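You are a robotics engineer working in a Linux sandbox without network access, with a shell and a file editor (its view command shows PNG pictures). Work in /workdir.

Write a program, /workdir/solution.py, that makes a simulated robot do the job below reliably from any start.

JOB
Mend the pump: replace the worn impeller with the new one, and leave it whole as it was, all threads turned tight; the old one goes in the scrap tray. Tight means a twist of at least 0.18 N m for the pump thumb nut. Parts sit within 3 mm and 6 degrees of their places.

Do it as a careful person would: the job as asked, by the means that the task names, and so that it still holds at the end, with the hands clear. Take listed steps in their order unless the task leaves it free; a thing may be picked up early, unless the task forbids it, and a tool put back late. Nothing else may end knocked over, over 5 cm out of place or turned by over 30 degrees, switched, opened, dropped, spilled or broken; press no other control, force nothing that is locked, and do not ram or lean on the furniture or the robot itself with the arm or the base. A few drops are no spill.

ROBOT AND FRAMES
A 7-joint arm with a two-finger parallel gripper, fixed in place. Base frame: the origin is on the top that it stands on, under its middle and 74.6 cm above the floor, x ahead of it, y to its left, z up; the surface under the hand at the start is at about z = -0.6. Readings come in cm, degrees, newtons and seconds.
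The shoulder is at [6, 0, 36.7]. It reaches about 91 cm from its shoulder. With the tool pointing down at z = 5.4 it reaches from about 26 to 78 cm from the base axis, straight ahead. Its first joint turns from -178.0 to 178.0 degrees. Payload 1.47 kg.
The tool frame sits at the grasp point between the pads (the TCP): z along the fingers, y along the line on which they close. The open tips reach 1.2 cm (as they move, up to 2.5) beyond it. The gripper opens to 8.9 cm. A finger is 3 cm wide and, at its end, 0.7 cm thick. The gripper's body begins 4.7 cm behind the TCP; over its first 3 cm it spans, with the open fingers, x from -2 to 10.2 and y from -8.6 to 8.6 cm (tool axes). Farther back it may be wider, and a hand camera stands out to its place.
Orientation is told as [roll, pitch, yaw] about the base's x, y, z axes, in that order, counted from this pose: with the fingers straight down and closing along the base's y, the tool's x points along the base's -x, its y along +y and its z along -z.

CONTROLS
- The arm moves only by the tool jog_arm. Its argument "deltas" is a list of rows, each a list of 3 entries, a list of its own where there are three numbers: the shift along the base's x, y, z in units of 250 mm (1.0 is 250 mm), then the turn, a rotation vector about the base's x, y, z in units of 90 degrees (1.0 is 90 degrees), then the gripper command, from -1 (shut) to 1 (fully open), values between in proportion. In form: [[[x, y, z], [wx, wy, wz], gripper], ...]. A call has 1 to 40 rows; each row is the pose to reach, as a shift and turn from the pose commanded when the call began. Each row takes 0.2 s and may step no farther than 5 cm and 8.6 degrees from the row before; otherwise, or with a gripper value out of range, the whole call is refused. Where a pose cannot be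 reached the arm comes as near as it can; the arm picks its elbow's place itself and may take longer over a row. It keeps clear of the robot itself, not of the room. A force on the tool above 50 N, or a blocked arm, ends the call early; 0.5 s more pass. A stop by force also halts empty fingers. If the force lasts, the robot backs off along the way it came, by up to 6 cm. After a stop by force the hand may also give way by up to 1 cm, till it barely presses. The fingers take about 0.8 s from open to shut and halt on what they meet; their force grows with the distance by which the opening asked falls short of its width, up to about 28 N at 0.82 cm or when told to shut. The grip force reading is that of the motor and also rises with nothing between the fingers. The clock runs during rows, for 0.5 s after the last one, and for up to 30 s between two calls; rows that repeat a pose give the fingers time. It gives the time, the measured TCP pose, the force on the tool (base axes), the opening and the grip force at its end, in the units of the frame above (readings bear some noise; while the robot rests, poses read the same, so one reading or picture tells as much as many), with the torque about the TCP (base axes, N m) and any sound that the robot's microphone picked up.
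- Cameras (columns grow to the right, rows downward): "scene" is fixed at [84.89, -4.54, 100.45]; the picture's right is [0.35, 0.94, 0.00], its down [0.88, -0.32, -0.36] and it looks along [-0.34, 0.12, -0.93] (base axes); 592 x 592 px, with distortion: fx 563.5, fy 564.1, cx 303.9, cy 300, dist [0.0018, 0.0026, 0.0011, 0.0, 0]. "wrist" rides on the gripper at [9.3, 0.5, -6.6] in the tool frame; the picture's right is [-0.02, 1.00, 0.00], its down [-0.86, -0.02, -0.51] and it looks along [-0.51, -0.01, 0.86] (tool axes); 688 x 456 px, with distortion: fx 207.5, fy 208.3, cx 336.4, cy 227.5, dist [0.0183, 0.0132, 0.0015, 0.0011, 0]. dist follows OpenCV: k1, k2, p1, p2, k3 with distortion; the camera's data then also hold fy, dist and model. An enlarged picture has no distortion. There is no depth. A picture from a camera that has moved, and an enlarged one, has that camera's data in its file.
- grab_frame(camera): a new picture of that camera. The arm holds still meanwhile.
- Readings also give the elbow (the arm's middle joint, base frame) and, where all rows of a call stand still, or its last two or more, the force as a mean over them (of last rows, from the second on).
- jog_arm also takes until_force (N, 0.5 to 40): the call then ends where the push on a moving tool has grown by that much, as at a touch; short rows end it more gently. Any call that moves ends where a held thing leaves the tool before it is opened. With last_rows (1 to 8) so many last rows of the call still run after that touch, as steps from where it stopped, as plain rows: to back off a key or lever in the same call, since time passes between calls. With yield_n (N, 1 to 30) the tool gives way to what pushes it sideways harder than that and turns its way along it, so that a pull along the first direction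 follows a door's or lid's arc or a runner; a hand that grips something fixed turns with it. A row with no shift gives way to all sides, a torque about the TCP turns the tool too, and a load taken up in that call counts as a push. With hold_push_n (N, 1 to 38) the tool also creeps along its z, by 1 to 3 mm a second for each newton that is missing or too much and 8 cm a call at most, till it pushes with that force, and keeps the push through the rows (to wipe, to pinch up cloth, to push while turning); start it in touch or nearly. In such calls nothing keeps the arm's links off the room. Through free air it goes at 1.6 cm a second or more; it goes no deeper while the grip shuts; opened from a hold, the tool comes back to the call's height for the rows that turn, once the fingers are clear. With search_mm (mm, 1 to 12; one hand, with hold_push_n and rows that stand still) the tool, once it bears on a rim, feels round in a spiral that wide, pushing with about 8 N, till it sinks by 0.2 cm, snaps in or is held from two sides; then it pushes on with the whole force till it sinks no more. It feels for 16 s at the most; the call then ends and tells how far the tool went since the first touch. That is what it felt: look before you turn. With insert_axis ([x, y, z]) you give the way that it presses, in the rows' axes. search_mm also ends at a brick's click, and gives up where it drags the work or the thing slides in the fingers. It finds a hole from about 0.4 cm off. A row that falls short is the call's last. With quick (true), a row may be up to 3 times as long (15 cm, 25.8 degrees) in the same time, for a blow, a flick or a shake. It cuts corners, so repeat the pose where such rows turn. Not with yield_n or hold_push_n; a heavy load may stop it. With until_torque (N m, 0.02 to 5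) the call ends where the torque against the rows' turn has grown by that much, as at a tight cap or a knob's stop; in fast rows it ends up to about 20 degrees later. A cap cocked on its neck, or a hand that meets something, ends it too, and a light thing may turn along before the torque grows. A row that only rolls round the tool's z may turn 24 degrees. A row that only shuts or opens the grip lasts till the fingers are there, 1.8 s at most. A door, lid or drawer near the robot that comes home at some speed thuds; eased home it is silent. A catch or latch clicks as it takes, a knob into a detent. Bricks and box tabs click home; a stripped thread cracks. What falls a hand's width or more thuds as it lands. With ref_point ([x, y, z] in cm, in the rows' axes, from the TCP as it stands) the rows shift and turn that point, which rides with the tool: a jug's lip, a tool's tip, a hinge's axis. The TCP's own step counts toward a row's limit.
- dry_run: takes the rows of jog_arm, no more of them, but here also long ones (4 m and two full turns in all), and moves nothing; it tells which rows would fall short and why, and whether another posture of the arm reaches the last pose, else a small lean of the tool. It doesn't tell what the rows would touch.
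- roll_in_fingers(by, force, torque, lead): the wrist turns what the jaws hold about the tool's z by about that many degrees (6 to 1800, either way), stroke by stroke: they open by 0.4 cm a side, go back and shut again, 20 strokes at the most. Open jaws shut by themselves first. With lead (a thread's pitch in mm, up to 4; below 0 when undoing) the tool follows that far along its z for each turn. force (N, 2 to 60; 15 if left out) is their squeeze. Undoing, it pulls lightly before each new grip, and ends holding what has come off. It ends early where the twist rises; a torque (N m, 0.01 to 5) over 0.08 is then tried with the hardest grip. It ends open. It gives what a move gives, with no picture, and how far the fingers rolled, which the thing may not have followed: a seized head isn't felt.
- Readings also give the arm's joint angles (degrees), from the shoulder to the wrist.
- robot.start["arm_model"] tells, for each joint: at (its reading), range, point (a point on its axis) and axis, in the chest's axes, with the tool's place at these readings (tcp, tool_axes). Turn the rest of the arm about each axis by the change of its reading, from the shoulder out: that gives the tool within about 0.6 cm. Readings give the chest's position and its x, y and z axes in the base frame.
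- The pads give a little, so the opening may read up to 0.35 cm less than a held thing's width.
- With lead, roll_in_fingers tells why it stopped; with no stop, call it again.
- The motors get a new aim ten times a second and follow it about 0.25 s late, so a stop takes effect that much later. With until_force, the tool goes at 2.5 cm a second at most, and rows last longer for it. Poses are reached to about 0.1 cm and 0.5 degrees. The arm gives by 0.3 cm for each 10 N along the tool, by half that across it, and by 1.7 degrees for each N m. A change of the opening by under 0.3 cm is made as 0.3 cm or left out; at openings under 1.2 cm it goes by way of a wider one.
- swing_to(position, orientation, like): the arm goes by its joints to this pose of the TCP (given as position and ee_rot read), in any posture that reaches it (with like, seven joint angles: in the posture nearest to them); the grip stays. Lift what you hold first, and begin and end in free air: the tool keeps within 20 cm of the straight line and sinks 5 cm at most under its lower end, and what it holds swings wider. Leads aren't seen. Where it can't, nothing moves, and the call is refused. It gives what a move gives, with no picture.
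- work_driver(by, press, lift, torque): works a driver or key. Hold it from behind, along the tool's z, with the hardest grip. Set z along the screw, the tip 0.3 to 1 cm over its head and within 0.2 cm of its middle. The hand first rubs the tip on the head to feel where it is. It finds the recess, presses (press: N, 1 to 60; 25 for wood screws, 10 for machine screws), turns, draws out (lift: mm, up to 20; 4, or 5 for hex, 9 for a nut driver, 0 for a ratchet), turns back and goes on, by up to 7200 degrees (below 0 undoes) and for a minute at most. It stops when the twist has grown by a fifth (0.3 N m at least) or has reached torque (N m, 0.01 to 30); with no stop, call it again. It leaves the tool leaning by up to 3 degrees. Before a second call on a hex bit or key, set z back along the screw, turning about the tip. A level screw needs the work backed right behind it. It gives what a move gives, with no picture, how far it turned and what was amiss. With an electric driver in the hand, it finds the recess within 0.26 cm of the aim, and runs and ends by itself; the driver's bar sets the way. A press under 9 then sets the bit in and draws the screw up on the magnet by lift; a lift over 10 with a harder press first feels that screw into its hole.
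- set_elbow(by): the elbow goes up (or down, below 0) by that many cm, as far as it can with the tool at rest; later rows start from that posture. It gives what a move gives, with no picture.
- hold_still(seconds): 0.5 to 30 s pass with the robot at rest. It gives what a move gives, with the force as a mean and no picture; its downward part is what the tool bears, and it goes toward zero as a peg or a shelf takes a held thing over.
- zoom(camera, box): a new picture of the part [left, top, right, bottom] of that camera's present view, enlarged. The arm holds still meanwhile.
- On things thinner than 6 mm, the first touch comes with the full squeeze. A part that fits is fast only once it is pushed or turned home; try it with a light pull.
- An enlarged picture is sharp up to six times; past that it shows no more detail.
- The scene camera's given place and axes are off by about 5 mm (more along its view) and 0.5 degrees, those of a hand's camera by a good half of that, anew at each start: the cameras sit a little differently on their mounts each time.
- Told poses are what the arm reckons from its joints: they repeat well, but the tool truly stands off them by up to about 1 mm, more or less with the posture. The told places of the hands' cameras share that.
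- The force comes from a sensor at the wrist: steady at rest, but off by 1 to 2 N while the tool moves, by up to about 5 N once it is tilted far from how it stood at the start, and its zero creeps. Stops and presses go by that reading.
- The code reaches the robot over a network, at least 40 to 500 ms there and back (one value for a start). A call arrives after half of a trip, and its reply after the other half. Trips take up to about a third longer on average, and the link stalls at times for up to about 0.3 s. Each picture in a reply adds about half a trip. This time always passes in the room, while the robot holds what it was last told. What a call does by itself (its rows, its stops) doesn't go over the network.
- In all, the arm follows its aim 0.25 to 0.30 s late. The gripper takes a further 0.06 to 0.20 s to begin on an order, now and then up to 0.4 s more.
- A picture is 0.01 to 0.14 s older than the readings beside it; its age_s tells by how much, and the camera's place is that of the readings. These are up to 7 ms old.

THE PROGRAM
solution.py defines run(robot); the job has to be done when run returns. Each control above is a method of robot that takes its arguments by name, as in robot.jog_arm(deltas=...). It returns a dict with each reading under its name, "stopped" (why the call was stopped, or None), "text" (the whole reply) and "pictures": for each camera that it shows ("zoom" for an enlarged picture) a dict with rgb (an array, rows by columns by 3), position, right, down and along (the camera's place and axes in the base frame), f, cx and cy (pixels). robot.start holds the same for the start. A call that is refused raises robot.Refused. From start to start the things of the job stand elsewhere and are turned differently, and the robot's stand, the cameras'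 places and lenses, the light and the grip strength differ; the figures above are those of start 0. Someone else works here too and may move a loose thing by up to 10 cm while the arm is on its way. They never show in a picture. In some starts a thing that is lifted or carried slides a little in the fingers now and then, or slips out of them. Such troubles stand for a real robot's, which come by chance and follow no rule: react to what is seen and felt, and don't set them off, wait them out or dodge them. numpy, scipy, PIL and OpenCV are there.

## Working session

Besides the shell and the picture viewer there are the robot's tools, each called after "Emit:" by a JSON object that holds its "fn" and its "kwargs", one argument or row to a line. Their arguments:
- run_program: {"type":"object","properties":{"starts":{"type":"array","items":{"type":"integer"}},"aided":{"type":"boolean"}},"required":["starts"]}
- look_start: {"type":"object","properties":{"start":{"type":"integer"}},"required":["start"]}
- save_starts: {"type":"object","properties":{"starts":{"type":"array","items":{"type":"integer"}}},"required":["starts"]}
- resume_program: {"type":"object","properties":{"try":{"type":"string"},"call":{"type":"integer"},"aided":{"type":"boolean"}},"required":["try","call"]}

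Start 0 reads:
time: 0.0
position: [46.07, 13.88, 29.51]
ee_rot: [-0.1, 0.0, 0.2]
wrist_force: [0.0, 0.0, 0.1]
ft_torque: [0.0, 0.0, -0.01]
gripper_width: 8.88
grip_force: 0.0
joint angles: [106.3, -39.1, -75.5, 126.8, -40.5, 70.3, -129.4]
elbow: [15.82, -15.3, 60.28]
chest position: [0.01, 0.0, 36.69]
chest axes: [[1.0, 0.0003, 0.0], [-0.0003, 1.0, 0.0], [0.0, 0.0, 1.0]]
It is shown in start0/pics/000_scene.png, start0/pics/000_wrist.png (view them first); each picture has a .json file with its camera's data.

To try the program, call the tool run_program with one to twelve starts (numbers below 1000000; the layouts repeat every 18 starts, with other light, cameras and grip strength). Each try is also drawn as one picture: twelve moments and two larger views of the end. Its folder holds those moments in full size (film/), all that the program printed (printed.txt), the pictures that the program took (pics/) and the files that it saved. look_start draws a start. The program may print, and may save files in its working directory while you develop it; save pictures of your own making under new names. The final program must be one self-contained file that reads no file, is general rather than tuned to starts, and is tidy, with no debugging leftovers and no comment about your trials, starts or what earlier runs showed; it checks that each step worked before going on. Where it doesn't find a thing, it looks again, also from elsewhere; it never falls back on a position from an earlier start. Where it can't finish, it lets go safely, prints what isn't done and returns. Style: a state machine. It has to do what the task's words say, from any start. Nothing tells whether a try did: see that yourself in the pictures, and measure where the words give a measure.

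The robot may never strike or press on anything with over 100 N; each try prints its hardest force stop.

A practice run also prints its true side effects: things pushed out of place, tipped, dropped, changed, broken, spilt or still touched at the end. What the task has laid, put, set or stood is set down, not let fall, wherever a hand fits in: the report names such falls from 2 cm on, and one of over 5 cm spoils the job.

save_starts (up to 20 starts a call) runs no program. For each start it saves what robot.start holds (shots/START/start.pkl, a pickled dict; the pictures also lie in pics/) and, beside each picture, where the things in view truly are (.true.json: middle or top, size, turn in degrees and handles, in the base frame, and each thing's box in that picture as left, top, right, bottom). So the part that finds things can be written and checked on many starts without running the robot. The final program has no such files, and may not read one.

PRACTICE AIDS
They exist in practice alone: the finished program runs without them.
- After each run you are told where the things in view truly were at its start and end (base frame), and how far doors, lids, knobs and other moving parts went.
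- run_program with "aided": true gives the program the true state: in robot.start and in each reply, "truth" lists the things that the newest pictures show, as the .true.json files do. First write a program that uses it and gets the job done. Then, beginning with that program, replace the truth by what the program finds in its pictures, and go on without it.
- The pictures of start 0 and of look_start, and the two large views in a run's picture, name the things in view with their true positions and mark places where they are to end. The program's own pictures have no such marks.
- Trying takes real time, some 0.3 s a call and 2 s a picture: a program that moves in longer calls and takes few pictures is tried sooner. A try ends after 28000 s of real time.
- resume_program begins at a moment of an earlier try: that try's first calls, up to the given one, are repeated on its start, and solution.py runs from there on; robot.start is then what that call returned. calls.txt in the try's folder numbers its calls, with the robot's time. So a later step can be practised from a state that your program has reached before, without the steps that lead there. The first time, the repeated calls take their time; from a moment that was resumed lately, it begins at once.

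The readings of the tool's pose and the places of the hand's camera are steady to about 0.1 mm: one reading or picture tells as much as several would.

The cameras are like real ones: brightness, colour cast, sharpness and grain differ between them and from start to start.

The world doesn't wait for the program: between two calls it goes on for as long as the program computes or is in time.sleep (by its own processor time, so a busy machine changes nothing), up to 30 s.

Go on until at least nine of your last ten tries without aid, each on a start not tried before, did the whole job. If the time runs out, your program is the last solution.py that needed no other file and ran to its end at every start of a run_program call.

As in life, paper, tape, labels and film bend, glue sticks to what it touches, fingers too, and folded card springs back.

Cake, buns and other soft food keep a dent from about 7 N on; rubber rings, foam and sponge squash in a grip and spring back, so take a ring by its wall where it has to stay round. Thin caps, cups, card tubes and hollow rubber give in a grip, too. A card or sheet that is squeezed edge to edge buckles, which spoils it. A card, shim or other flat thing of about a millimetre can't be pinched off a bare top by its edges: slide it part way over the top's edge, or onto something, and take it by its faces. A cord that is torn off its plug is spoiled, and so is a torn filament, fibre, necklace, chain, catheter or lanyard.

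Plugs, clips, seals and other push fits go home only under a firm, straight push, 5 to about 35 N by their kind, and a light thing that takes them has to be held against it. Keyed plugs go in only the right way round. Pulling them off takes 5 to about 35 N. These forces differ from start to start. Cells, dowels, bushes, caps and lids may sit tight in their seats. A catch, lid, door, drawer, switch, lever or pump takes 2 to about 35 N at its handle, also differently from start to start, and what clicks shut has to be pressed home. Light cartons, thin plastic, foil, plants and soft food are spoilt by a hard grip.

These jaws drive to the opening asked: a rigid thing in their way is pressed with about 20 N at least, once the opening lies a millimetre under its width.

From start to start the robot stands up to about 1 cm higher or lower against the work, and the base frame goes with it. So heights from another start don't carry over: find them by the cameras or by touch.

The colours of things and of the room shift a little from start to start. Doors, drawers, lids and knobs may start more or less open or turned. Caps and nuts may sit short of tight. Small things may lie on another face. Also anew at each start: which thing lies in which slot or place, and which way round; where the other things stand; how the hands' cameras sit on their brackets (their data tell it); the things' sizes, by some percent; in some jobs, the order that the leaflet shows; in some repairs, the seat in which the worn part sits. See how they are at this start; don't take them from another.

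```bash
cd /workdir; ls -laR . | head -50; cat start0/pics/*.json; nproc; python3 -c "import cv2, numpy, scipy; print(cv2.__version__, numpy.__version__, scipy.__version__)"
```

```text
.:
total 16
drwxr-xr-x  4 agent agent 4096 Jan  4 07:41 .
drwxr-xr-x 22 root  root  4096 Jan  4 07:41 ..
drwxr-xr-x  2 agent agent 4096 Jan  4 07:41 pics
drwxr-xr-x  3 agent agent 4096 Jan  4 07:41 start0

./pics:
total 8
drwxr-xr-x 2 agent agent 4096 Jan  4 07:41 .
drwxr-xr-x 4 agent agent 4096 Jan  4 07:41 ..

./start0:
total 12
drwxr-xr-x 3 agent agent 4096 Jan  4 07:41 .
drwxr-xr-x 4 agent agent 4096 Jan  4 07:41 ..
drwxr-xr-x 2 agent agent 4096 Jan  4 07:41 pics

./start0/pics:
total 932
drwxr-xr-x 2 agent agent   4096 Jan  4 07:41 .
drwxr-xr-x 3 agent agent   4096 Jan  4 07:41 ..
-rw-r--r-- 1 agent agent    268 Jan  1  1970 000_scene.json
-rw-r--r-- 1 agent agent 447122 Jan  1  1970 000_scene.png
-rw-r--r-- 1 agent agent    273 Jan  1  1970 000_wrist.json
-rw-r--r-- 1 agent agent 487139 Jan  1  1970 000_wrist.png
{"position": [84.89, -4.54, 100.45], "right": [0.3463, 0.9381, 0.0], "down": [0.8751, -0.323, -0.3605], "along": [-0.3382, 0.1248, -0.9328], "f": 563.5, "cx": 303.9, "cy": 300.0, "fy": 564.1, "dist": [0.0018, 0.0026, 0.0011, 0.0, 0], "model": "radial", "age_s": 0.085}{"position": [36.84, 14.34, 36.21], "right": [0.0189, 0.9998, 0.0004], "down": [0.8613, -0.0165, 0.5078], "along": [0.5077, -0.0093, -0.8615], "f": 207.5, "cx": 336.4, "cy": 227.5, "fy": 208.3, "dist": [0.0183, 0.0132, 0.0015, 0.0011, 0], "model": "radial", "age_s": 0.026}2
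4.12.0 2.3.5 1.16.1
```

View /workdir/start0/pics/000_scene.png

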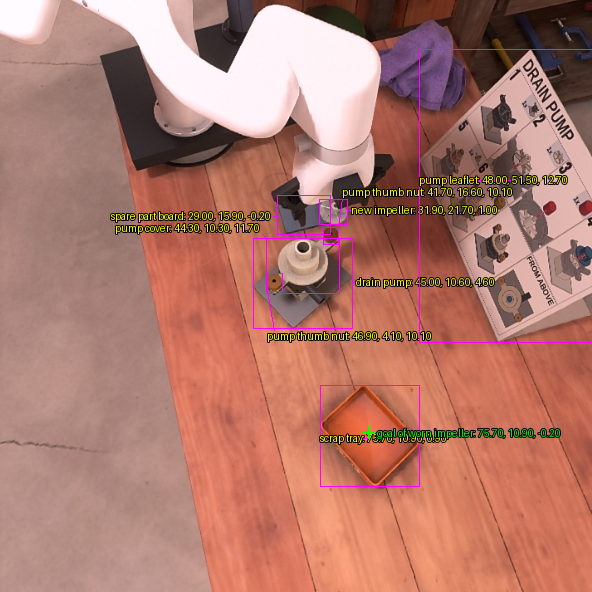

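View /workdir/start0/pics/000_wrist.png

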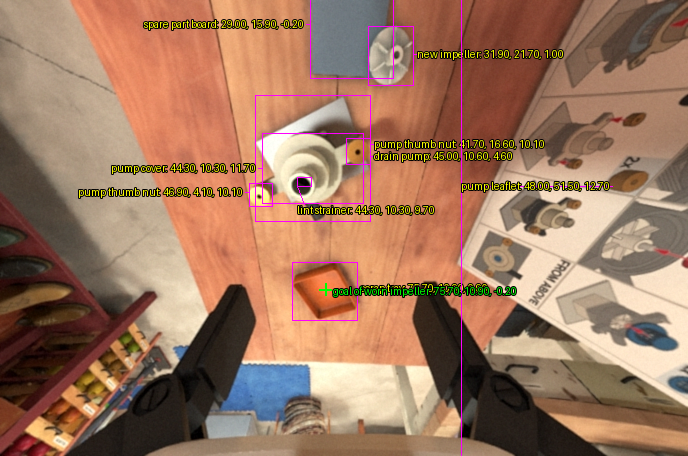

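Emit:
{"fn": "save_starts", "kwargs": {
  "starts": [0,1,2,3,4,5,6,7,8,9,10,11,12,13,14,15,16,17,18,19]
}}

```text
shots/0: start.pkl, pics/000_scene.true.json, pics/000_wrist.true.json
shots/1: start.pkl, 
shots/2: start.pkl, pics/000_scene.true.json, pics/000_wrist.true.json
shots/3: start.pkl, pics/000_scene.true.json, pics/000_wrist.true.json
shots/4: start.pkl, pics/000_scene.true.json, pics/000_wrist.true.json
shots/5: start.pkl, pics/000_scene.true.json, pics/000_wrist.true.json
shots/6: start.pkl, pics/000_scene.true.json, pics/000_wrist.true.json
shots/7: start.pkl, pics/000_scene.true.json, pics/000_wrist.true.json
shots/8: start.pkl, pics/000_scene.true.json, pics/000_wrist.true.json
shots/9: start.pkl, pics/000_scene.true.json, pics/000_wrist.true.json
shots/10: start.pkl, pics/000_scene.true.json, pics/000_wrist.true.json
shots/11: start.pkl, pics/000_scene.true.json, pics/000_wrist.true.json
shots/12: start.pkl, pics/000_scene.true.json, pics/000_wrist.true.json
shots/13: start.pkl, pics/000_scene.true.json, pics/000_wrist.true.json
shots/14: start.pkl, pics/000_scene.true.json, pics/000_wrist.true.json
shots/15: start.pkl, pics/000_scene.true.json, pics/000_wrist.true.json
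shots/16: start.pkl, pics/000_scene.true.json, pics/000_wrist.true.json
shots/17: start.pkl, pics/000_scene.true.json, pics/000_wrist.true.json
shots/18: start.pkl, pics/000_scene.true.json, pics/000_wrist.true.json
shots/19: start.pkl, 
```

```bash
cd /workdir; ls -R shots/0 shots/1; cat shots/0/pics/*.true.json; python3 -c "
import pickle
d=pickle.load(open('shots/0/start.pkl','rb'))
for k,v in d.items():
    if k!='pictures': print(k, v)
for k,v in d['pictures'].items(): print(k,{a:(b if a!='rgb' else b.shape) for a,b in v.items()})
d=pickle.load(open('shots/1/start.pkl','rb'))
for k,v in d.items():
    if k!='pictures': print(k, v)
print(d['pictures'].keys())
"
```

```text
shots/0:
pics
start.pkl

shots/0/pics:
000_scene.json
000_scene.png
000_scene.true.json
000_wrist.json
000_wrist.png
000_wrist.true.json

shots/1:
pics
start.pkl

shots/1/pics:
000_scene.json
000_scene.png
000_wrist.json
000_wrist.png
{"time_s": 0.0, "things": [{"name": "drain pump", "centre": [45.0, 10.6, 4.6], "size": [15.8, 13.2, 10.5], "yaw": -68.0, "tilt": 0, "foot_top_z": [-0.6, 9.8], "box": [253, 238, 352, 328]}, {"name": "new impeller", "centre": [31.9, 21.7, 1.0], "size": [5.8, 5.8, 2.1], "yaw": -60.0, "tilt": 12, "foot_top_z": [-0.8, 2.9], "box": [319, 199, 347, 224]}, {"name": "lint strainer", "centre": [44.3, 10.3, 9.7], "size": [7.7, 7.7, 3.1], "yaw": -68.0, "tilt": 0, "foot_top_z": [8.1, 11.3]}, {"name": "pump cover", "centre": [44.3, 10.3, 11.7], "size": [15.8, 8.9, 6.1], "yaw": -68.0, "tilt": 0, "foot_top_z": [8.6, 14.8], "box": [266, 238, 339, 293]}, {"name": "pump thumb nut", "centre": [41.7, 16.6, 10.1], "size": [2.7, 2.7, 1.8], "yaw": -13.0, "tilt": 0, "foot_top_z": [9.2, 11.0], "box": [323, 227, 338, 244]}, {"name": "pump thumb nut", "centre": [46.9, 4.1, 10.1], "size": [2.7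, 2.7, 1.8], "yaw": 61.0, "tilt": 0, "foot_top_z": [9.2, 11.0], "box": [267, 273, 282, 291]}, {"name": "drainer scrap", "top": [75.7, 10.9, -0.2], "size": [13.4, 10.4], "yaw": 22.0}, {"name": "spare part board", "centre": [29.0, 15.9, -0.2], "size": [9.4, 9.4, 0.8], "yaw": -4.0, "tilt": 0, "foot_top_z": [-0.6, 0.2], "box": [277, 195, 330, 234]}, {"name": "scrap tray", "centre": [75.7, 10.9, 0.9], "size": [14.0, 11.0, 3.0], "yaw": 22.0, "tilt": 0, "foot_top_z": [-0.6, 2.4], "box": [320, 385, 419, 486]}, {"name": "pump leaflet", "centre": [48.0, 51.5, 12.7], "size": [42.0, 19.3, 26.5], "yaw": -4.0, "tilt": 0, "foot_top_z": [-0.6, 25.9], "box": [419, 49, 610, 342]}]}{"time_s": 0.0, "things": [{"name": "drain pump", "centre": [45.0, 10.6, 4.6], "size": [15.8, 13.2, 10.5], "yaw": -68.0, "tilt": 0, "foot_top_z": [-0.6, 9.8], "box": [255, 95, 370, 221]}, {"name": "new impeller", "centre": [31.9, 21.7, 1.0], "size": [5.8, 5.8, 2.1], "yaw": -60.0, "tilt": 12, "foot_top_z": [-0.8, 2.9], "box": [368, 26, 413, 85]}, {"name": "lint strainer", "centre": [44.3, 10.3, 9.7], "size": [7.7, 7.7, 3.1], "yaw": -68.0, "tilt": 0, "foot_top_z": [8.1, 11.3], "box": [297, 177, 311, 186]}, {"name": "pump cover", "centre": [44.3, 10.3, 11.7], "size": [15.8, 8.9, 6.1], "yaw": -68.0, "tilt": 0, "foot_top_z": [8.6, 14.8], "box": [262, 133, 363, 203]}, {"name": "pump thumb nut", "centre": [41.7, 16.6, 10.1], "size": [2.7, 2.7, 1.8], "yaw": -13.0, "tilt": 0, "foot_top_z": [9.2, 11.0], "box": [346, 138, 370, 164]}, {"name": "pump thumb nut", "centre": [46.9, 4.1, 10.1], "size": [2.7, 2.7, 1.8], "yaw": 61.0, "tilt": 0, "foot_top_z": [9.2, 11.0], "box": [249, 183, 272, 206]}, {"name": "drainer scrap", "top": [75.7, 10.9, -0.2], "size": [13.4, 10.4], "yaw": 22.0}, {"name": "spare part board", "centre": [29.0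, 15.9, -0.2], "size": [9.4, 9.4, 0.8], "yaw": -4.0, "tilt": 0, "foot_top_z": [-0.6, 0.2], "box": [310, -25, 393, 78]}, {"name": "scrap tray", "centre": [75.7, 10.9, 0.9], "size": [14.0, 11.0, 3.0], "yaw": 22.0, "tilt": 0, "foot_top_z": [-0.6, 2.4], "box": [292, 262, 357, 320]}, {"name": "pump leaflet", "centre": [48.0, 51.5, 12.7], "size": [42.0, 19.3, 26.5], "yaw": -4.0, "tilt": 0, "foot_top_z": [-0.6, 25.9], "box": [461, -95, 829, 464]}]}stopped None
text time: 0.0
position: [46.07, 13.88, 29.51]
ee_rot: [-0.1, 0.0, 0.2]
wrist_force: [0.0, 0.0, 0.1]
ft_torque: [0.0, 0.0, -0.01]
gripper_width: 8.88
grip_force: 0.0
joint angles: [106.3, -39.1, -75.5, 126.8, -40.5, 70.3, -129.4]
elbow: [15.82, -15.3, 60.28]
chest position: [0.01, 0.0, 36.69]
chest axes: [[1.0, 0.0003, 0.0], [-0.0003, 1.0, 0.0], [0.0, 0.0, 1.0]]
time 0.0
position [46.07, 13.88, 29.51]
ee_rot [-0.1, 0.0, 0.2]
wrist_force [0.0, 0.0, 0.1]
ft_torque [0.0, 0.0, -0.01]
gripper_width 8.88
grip_force 0.0
joint angles [106.3, -39.1, -75.5, 126.8, -40.5, 70.3, -129.4]
elbow [15.82, -15.3, 60.28]
chest position [0.01, 0.0, 36.69]
chest axes [[1.0, 0.0003, 0.0], [-0.0003, 1.0, 0.0], [0.0, 0.0, 1.0]]
arm_model {'at': [106.29, -39.06, -75.51, 126.84, -40.46, 70.27, -129.37], 'range': [[-175.0, 175.0], [-116.0, 118.0], [-175.0, 175.0], [-3.0, 181.0], [-175.0, 175.0], [-95.0, 178.0], [-175.0, 175.0]], 'point': [[6.0, 0.0, 0.0], [6.0, 0.0, 0.0], [11.18, -17.72, 22.75], [15.77, -15.32, 23.58], [41.29, 8.03, 17.51], [41.29, 8.03, 17.51], [46.08, 13.91, 7.79]], 'axis': [[0.0, 0.0, 1.0], [-0.9599, -0.2805, 0.0], [0.1768, -0.6048, 0.7765], [-0.451, 0.6514, 0.6101], [0.5942, 0.7292, -0.3394], [-0.7753, 0.6316, -0.0004], [-0.0008, -0.0017, -1.0]], 'slides': [False, False, False, False, False, False, False], 'tcp': [46.07, 13.88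, -7.19], 'tool_axes': [[-1.0, -0.0036, 0.0008], [-0.0036, 1.0, -0.0017], [-0.0008, -0.0017, -1.0]]}
scene {'position': array([ 84.89,  -4.54, 100.45]), 'right': array([0.3463, 0.9381, 0.    ]), 'down': array([ 0.8751, -0.323 , -0.3605]), 'along': array([-0.3382,  0.1248, -0.9328]), 'f': 563.5, 'cx': 303.9, 'cy': 300.0, 'fy': 564.1, 'dist': array([0.0018, 0.0026, 0.0011, 0.    , 0.    ]), 'model': 'radial', 'age_s': 0.085, 'rgb': (592, 592, 3)}
wrist {'position': array([36.84, 14.34, 36.21]), 'right': array([1.890e-02, 9.998e-01, 4.000e-04]), 'down': array([ 0.8613, -0.0165,  0.5078]), 'along': array([ 0.5077, -0.0093, -0.8615]), 'f': 207.5, 'cx': 336.4, 'cy': 227.5, 'fy': 208.3, 'dist': array([0.0183, 0.0132, 0.0015, 0.0011, 0.    ]), 'model': 'radial', 'age_s': 0.026, 'rgb': (456, 688, 3)}
stopped None
text time: 0.0
position: [43.56, 19.07, 35.9]
ee_rot: [0.0, -0.1, 0.1]
wrist_force: [0.0, -0.2, 0.0]
ft_torque: [0.02, 0.0, 0.0]
gripper_width: 8.87
grip_force: 0.0
joint angles: [69.0, -13.6, -38.7, 122.7, -9.1, 68.2, -145.6]
elbow: [8.02, -3.88, 66.09]
chest position: [-0.0, -0.01, 36.72]
chest axes: [[1.0, 0.0005, 0.0], [-0.0005, 1.0, 0.0], [0.0, 0.0, 1.0]]
time 0.0
position [43.56, 19.07, 35.9]
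ee_rot [0.0, -0.1, 0.1]
wrist_force [0.0, -0.2, 0.0]
ft_torque [0.02, 0.0, 0.0]
gripper_width 8.87
grip_force 0.0
joint angles [69.0, -13.6, -38.7, 122.7, -9.1, 68.2, -145.6]
elbow [8.02, -3.88, 66.09]
chest position [-0.0, -0.01, 36.72]
chest axes [[1.0, 0.0005, 0.0], [-0.0005, 1.0, 0.0], [0.0, 0.0, 1.0]]
arm_model {'at': [68.98, -13.62, -38.65, 122.7, -9.12, 68.2, -145.55], 'range': [[-175.0, 175.0], [-116.0, 118.0], [-175.0, 175.0], [-3.0, 181.0], [-175.0, 175.0], [-95.0, 178.0], [-175.0, 175.0]], 'point': [[6.0, 0.0, 0.0], [6.0, 0.0, 0.0], [3.52, -6.44, 28.48], [8.01, -3.9, 29.44], [37.26, 14.73, 23.88], [37.26, 14.73, 23.88], [43.53, 19.04, 14.18]], 'axis': [[0.0, 0.0, 1.0], [-0.9335, 0.3587, 0.0], [-0.0845, -0.2199, 0.9719], [-0.5113, 0.8467, 0.1471], [0.7654, 0.5265, -0.3702], [-0.5668, 0.8239, -0.0002], [0.0012, 0.0006, -1.0]], 'slides': [False, False, False, False, False, False, False], 'tcp': [43.55, 19.05, -0.79], 'tool_axes': [[-1.0, -0.0014, -0.0012], [-0.0014, 1.0, 0.0006], [0.0012, 0.0006, -1.0]]}
dict_keys(['scene', 'wrist'])
```

```bash
cd /workdir; mkdir -p tmp; cat > tmp/mont.py <<'E'
import pickle, numpy as np, cv2, sys
for cam in ['scene','wrist']:
  for k in range(0,18,6):
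    ims=[]
    for s in range(k,k+6):
        d=pickle.load(open(f'shots/{s}/start.pkl','rb'))
        im=d['pictures'][cam]['rgb'][:,:,::-1].copy()
        cv2.putText(im,str(s),(10,30),0,1,(0,255,255),2)
        ims.append(im)
    h=max(i.shape[0] for i in ims); w=max(i.shape[1] for i in ims)
    ims=[cv2.copyMakeBorder(i,0,h-i.shape[0],0,w-i.shape[1],0) for i in ims]
    cv2.imwrite(f'tmp/m_{cam}_{k}.png',np.vstack([np.hstack(ims[:3]),np.hstack(ims[3:])]))
E
python3 tmp/mont.py
python3 - <<'E'
import json,glob,pickle
for s in range(20):
    d=pickle.load(open(f'/workdir/shots/{s}/start.pkl','rb'))
    print('==',s,d['position'],d['ee_rot'],d['joint angles'],[ (p['rgb'].shape,p['f']) for p in d['pictures'].values()], d['pictures']['scene']['position'])
    try: t=json.load(open(f'/workdir/shots/{s}/pics/000_scene.true.json'))
    except: continue
    for x in t['things']: print('  ',x['name'],x.get('centre',x.get('top')),x['size'],x['yaw'],x.get('tilt'),x.get('foot_top_z'))
E
```

```text
== 0 [46.07, 13.88, 29.51] [-0.1, 0.0, 0.2] [106.3, -39.1, -75.5, 126.8, -40.5, 70.3, -129.4] [((592, 592, 3), 563.5), ((456, 688, 3), 207.5)] [ 84.89  -4.54 100.45]
   drain pump [45.0, 10.6, 4.6] [15.8, 13.2, 10.5] -68.0 0 [-0.6, 9.8]
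   new impeller [31.9, 21.7, 1.0] [5.8, 5.8, 2.1] -60.0 12 [-0.8, 2.9]
   lint strainer [44.3, 10.3, 9.7] [7.7, 7.7, 3.1] -68.0 0 [8.1, 11.3]
   pump cover [44.3, 10.3, 11.7] [15.8, 8.9, 6.1] -68.0 0 [8.6, 14.8]
   pump thumb nut [41.7, 16.6, 10.1] [2.7, 2.7, 1.8] -13.0 0 [9.2, 11.0]
   pump thumb nut [46.9, 4.1, 10.1] [2.7, 2.7, 1.8] 61.0 0 [9.2, 11.0]
   drainer scrap [75.7, 10.9, -0.2] [13.4, 10.4] 22.0 None None
   spare part board [29.0, 15.9, -0.2] [9.4, 9.4, 0.8] -4.0 0 [-0.6, 0.2]
   scrap tray [75.7, 10.9, 0.9] [14.0, 11.0, 3.0] 22.0 0 [-0.6, 2.4]
   pump leaflet [48.0, 51.5, 12.7] [42.0, 19.3, 26.5] -4.0 0 [-0.6, 25.9]
== 1 [43.56, 19.07, 35.9] [0.0, -0.1, 0.1] [69.0, -13.6, -38.7, 122.7, -9.1, 68.2, -145.6] [((592, 592, 3), 593.3), ((456, 688, 3), 303.8)] [54.88  3.56 97.12]
== 2 [40.25, 4.0, 33.32] [-0.1, -0.1, 0.0] [81.1, -54.3, -56.4, 136.3, -43.0, 83.6, -134.3] [((592, 592, 3), 624.5), ((456, 688, 3), 244.1)] [74.58  3.03 94.3 ]
   drain pump [43.6, 19.5, 5.0] [15.7, 13.1, 10.4] 13.0 0 [-0.2, 10.2]
   new impeller [23.2, 16.3, 1.6] [5.8, 5.8, 2.1] 52.0 0 [0.6, 2.7]
   lint strainer [43.8, 18.8, 10.0] [7.6, 7.6, 3.1] 13.0 0 [8.5, 11.6]
   pump cover [43.8, 18.8, 12.0] [15.7, 8.9, 6.1] 13.0 0 [9.0, 15.1]
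   pump thumb nut [37.2, 17.2, 10.4] [2.7, 2.7, 1.7] -89.0 0 [9.5, 11.3]
   pump thumb nut [50.4, 20.3, 10.3] [2.7, 2.7, 1.7] 13.0 0 [9.5, 11.2]
   drainer scrap [69.7, 20.2, 0.2] [13.4, 10.4] 3.0 None None
   spare part board [23.4, 20.2, 0.2] [9.7, 9.7, 0.8] -7.0 0 [-0.2, 0.6]
== 3 [28.6, 26.26, 27.8] [0.0, 0.0, 0.1] [41.4, -20.7, 7.6, 145.9, 3.3, 54.7, -133.5] [((592, 592, 3), 638.5), ((456, 688, 3), 211.5)] [ 55.2   42.42 101.94]
   drain pump [51.5, 30.2, 4.3] [15.2, 12.7, 10.1] 130.0 0 [-0.8, 9.3]
   new impeller [73.4, 21.2, 1.0] [5.6, 5.6, 2.1] -105.0 0 [0.0, 2.1]
   lint strainer [52.1, 30.7, 9.2] [7.4, 7.4, 3.0] 130.0 0 [7.7, 10.7]
   pump cover [52.1, 30.7, 11.1] [15.2, 8.6, 5.9] 130.0 0 [8.1, 14.0]
   pump thumb nut [56.3, 25.7, 9.6] [2.6, 2.6, 1.7] -130.0 0 [8.7, 10.4]
   pump thumb nut [47.8, 35.7, 9.5] [2.6, 2.6, 1.7] 1.0 0 [8.6, 10.3]
   drainer scrap [31.3, 31.2, -0.4] [13.4, 10.4] 152.0 None None
   scrap tray [31.3, 31.2, 0.7] [14.0, 11.0, 3.0] 152.0 0 [-0.8, 2.2]
== 4 [46.06, 4.49, 32.89] [0.0, 0.0, 0.0] [87.8, -42.4, -66.6, 127.2, -39.5, 76.5, -140.9] [((592, 592, 3), 528.3), ((456, 688, 3), 279.5)] [18.28  3.38 96.11]
   drain pump [41.0, 11.5, 4.5] [16.0, 13.4, 10.6] -16.0 0 [-0.8, 9.8]
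   new impeller [19.3, 14.2, 1.0] [5.9, 5.9, 2.2] 18.0 0 [0.0, 2.1]
   lint strainer [40.8, 10.7, 9.6] [7.8, 7.8, 3.2] -16.0 0 [8.1, 11.2]
   pump cover [40.8, 10.7, 11.7] [16.0, 9.1, 6.2] -16.0 0 [8.6, 14.8]
   pump thumb nut [34.1, 12.6, 9.9] [2.8, 2.8, 1.8] -16.0 0 [9.1, 10.8]
   pump thumb nut [47.4, 8.8, 10.1] [2.8, 2.8, 1.8] 136.0 0 [9.2, 11.0]
   drainer scrap [63.6, 17.3, -0.4] [13.4, 10.4] 4.0 None None
   scrap tray [63.6, 17.3, 0.7] [14.0, 11.0, 3.0] 4.0 0 [-0.8, 2.2]
   spare part board [22.9, 15.0, -0.4] [9.8, 9.8, 0.8] 4.0 0 [-0.8, 0.0]
== 5 [17.41, 34.11, 34.32] [0.0, 0.0, 0.0] [64.2, -22.0, 6.5, 135.9, 2.7, 66.1, -110.9] [((592, 592, 3), 542.9), ((456, 688, 3), 210.6)] [22.8   0.91 97.08]
   drain pump [42.0, 19.6, 4.7] [15.6, 13.1, 10.4] -51.0 0 [-0.5, 9.9]
   new impeller [18.9, 15.8, 1.4] [5.8, 5.8, 2.1] -77.0 0 [0.3, 2.4]
   lint strainer [41.3, 19.1, 9.7] [7.6, 7.6, 3.1] -51.0 0 [8.2, 11.3]
   pump cover [41.3, 19.1, 11.7] [15.6, 8.9, 6.1] -51.0 0 [8.7, 14.8]
   pump thumb nut [37.1, 24.4, 10.1] [2.7, 2.7, 1.7] -178.0 0 [9.2, 11.0]
   pump thumb nut [45.6, 13.9, 10.2] [2.7, 2.7, 1.7] 145.0 0 [9.3, 11.0]
   drainer scrap [65.2, 10.5, -0.1] [13.4, 10.4] -20.0 None None
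   pump leaflet [43.6, 49.3, 12.8] [42.0, 19.3, 26.5] -6.0 0 [-0.5, 26.1]
   spare part board [18.1, 12.3, -0.1] [9.6, 9.6, 0.8] -10.0 0 [-0.5, 0.3]Traceback (most recent call last):
  File "<stdin>", line 7, in <module>
KeyError: 'size'
```

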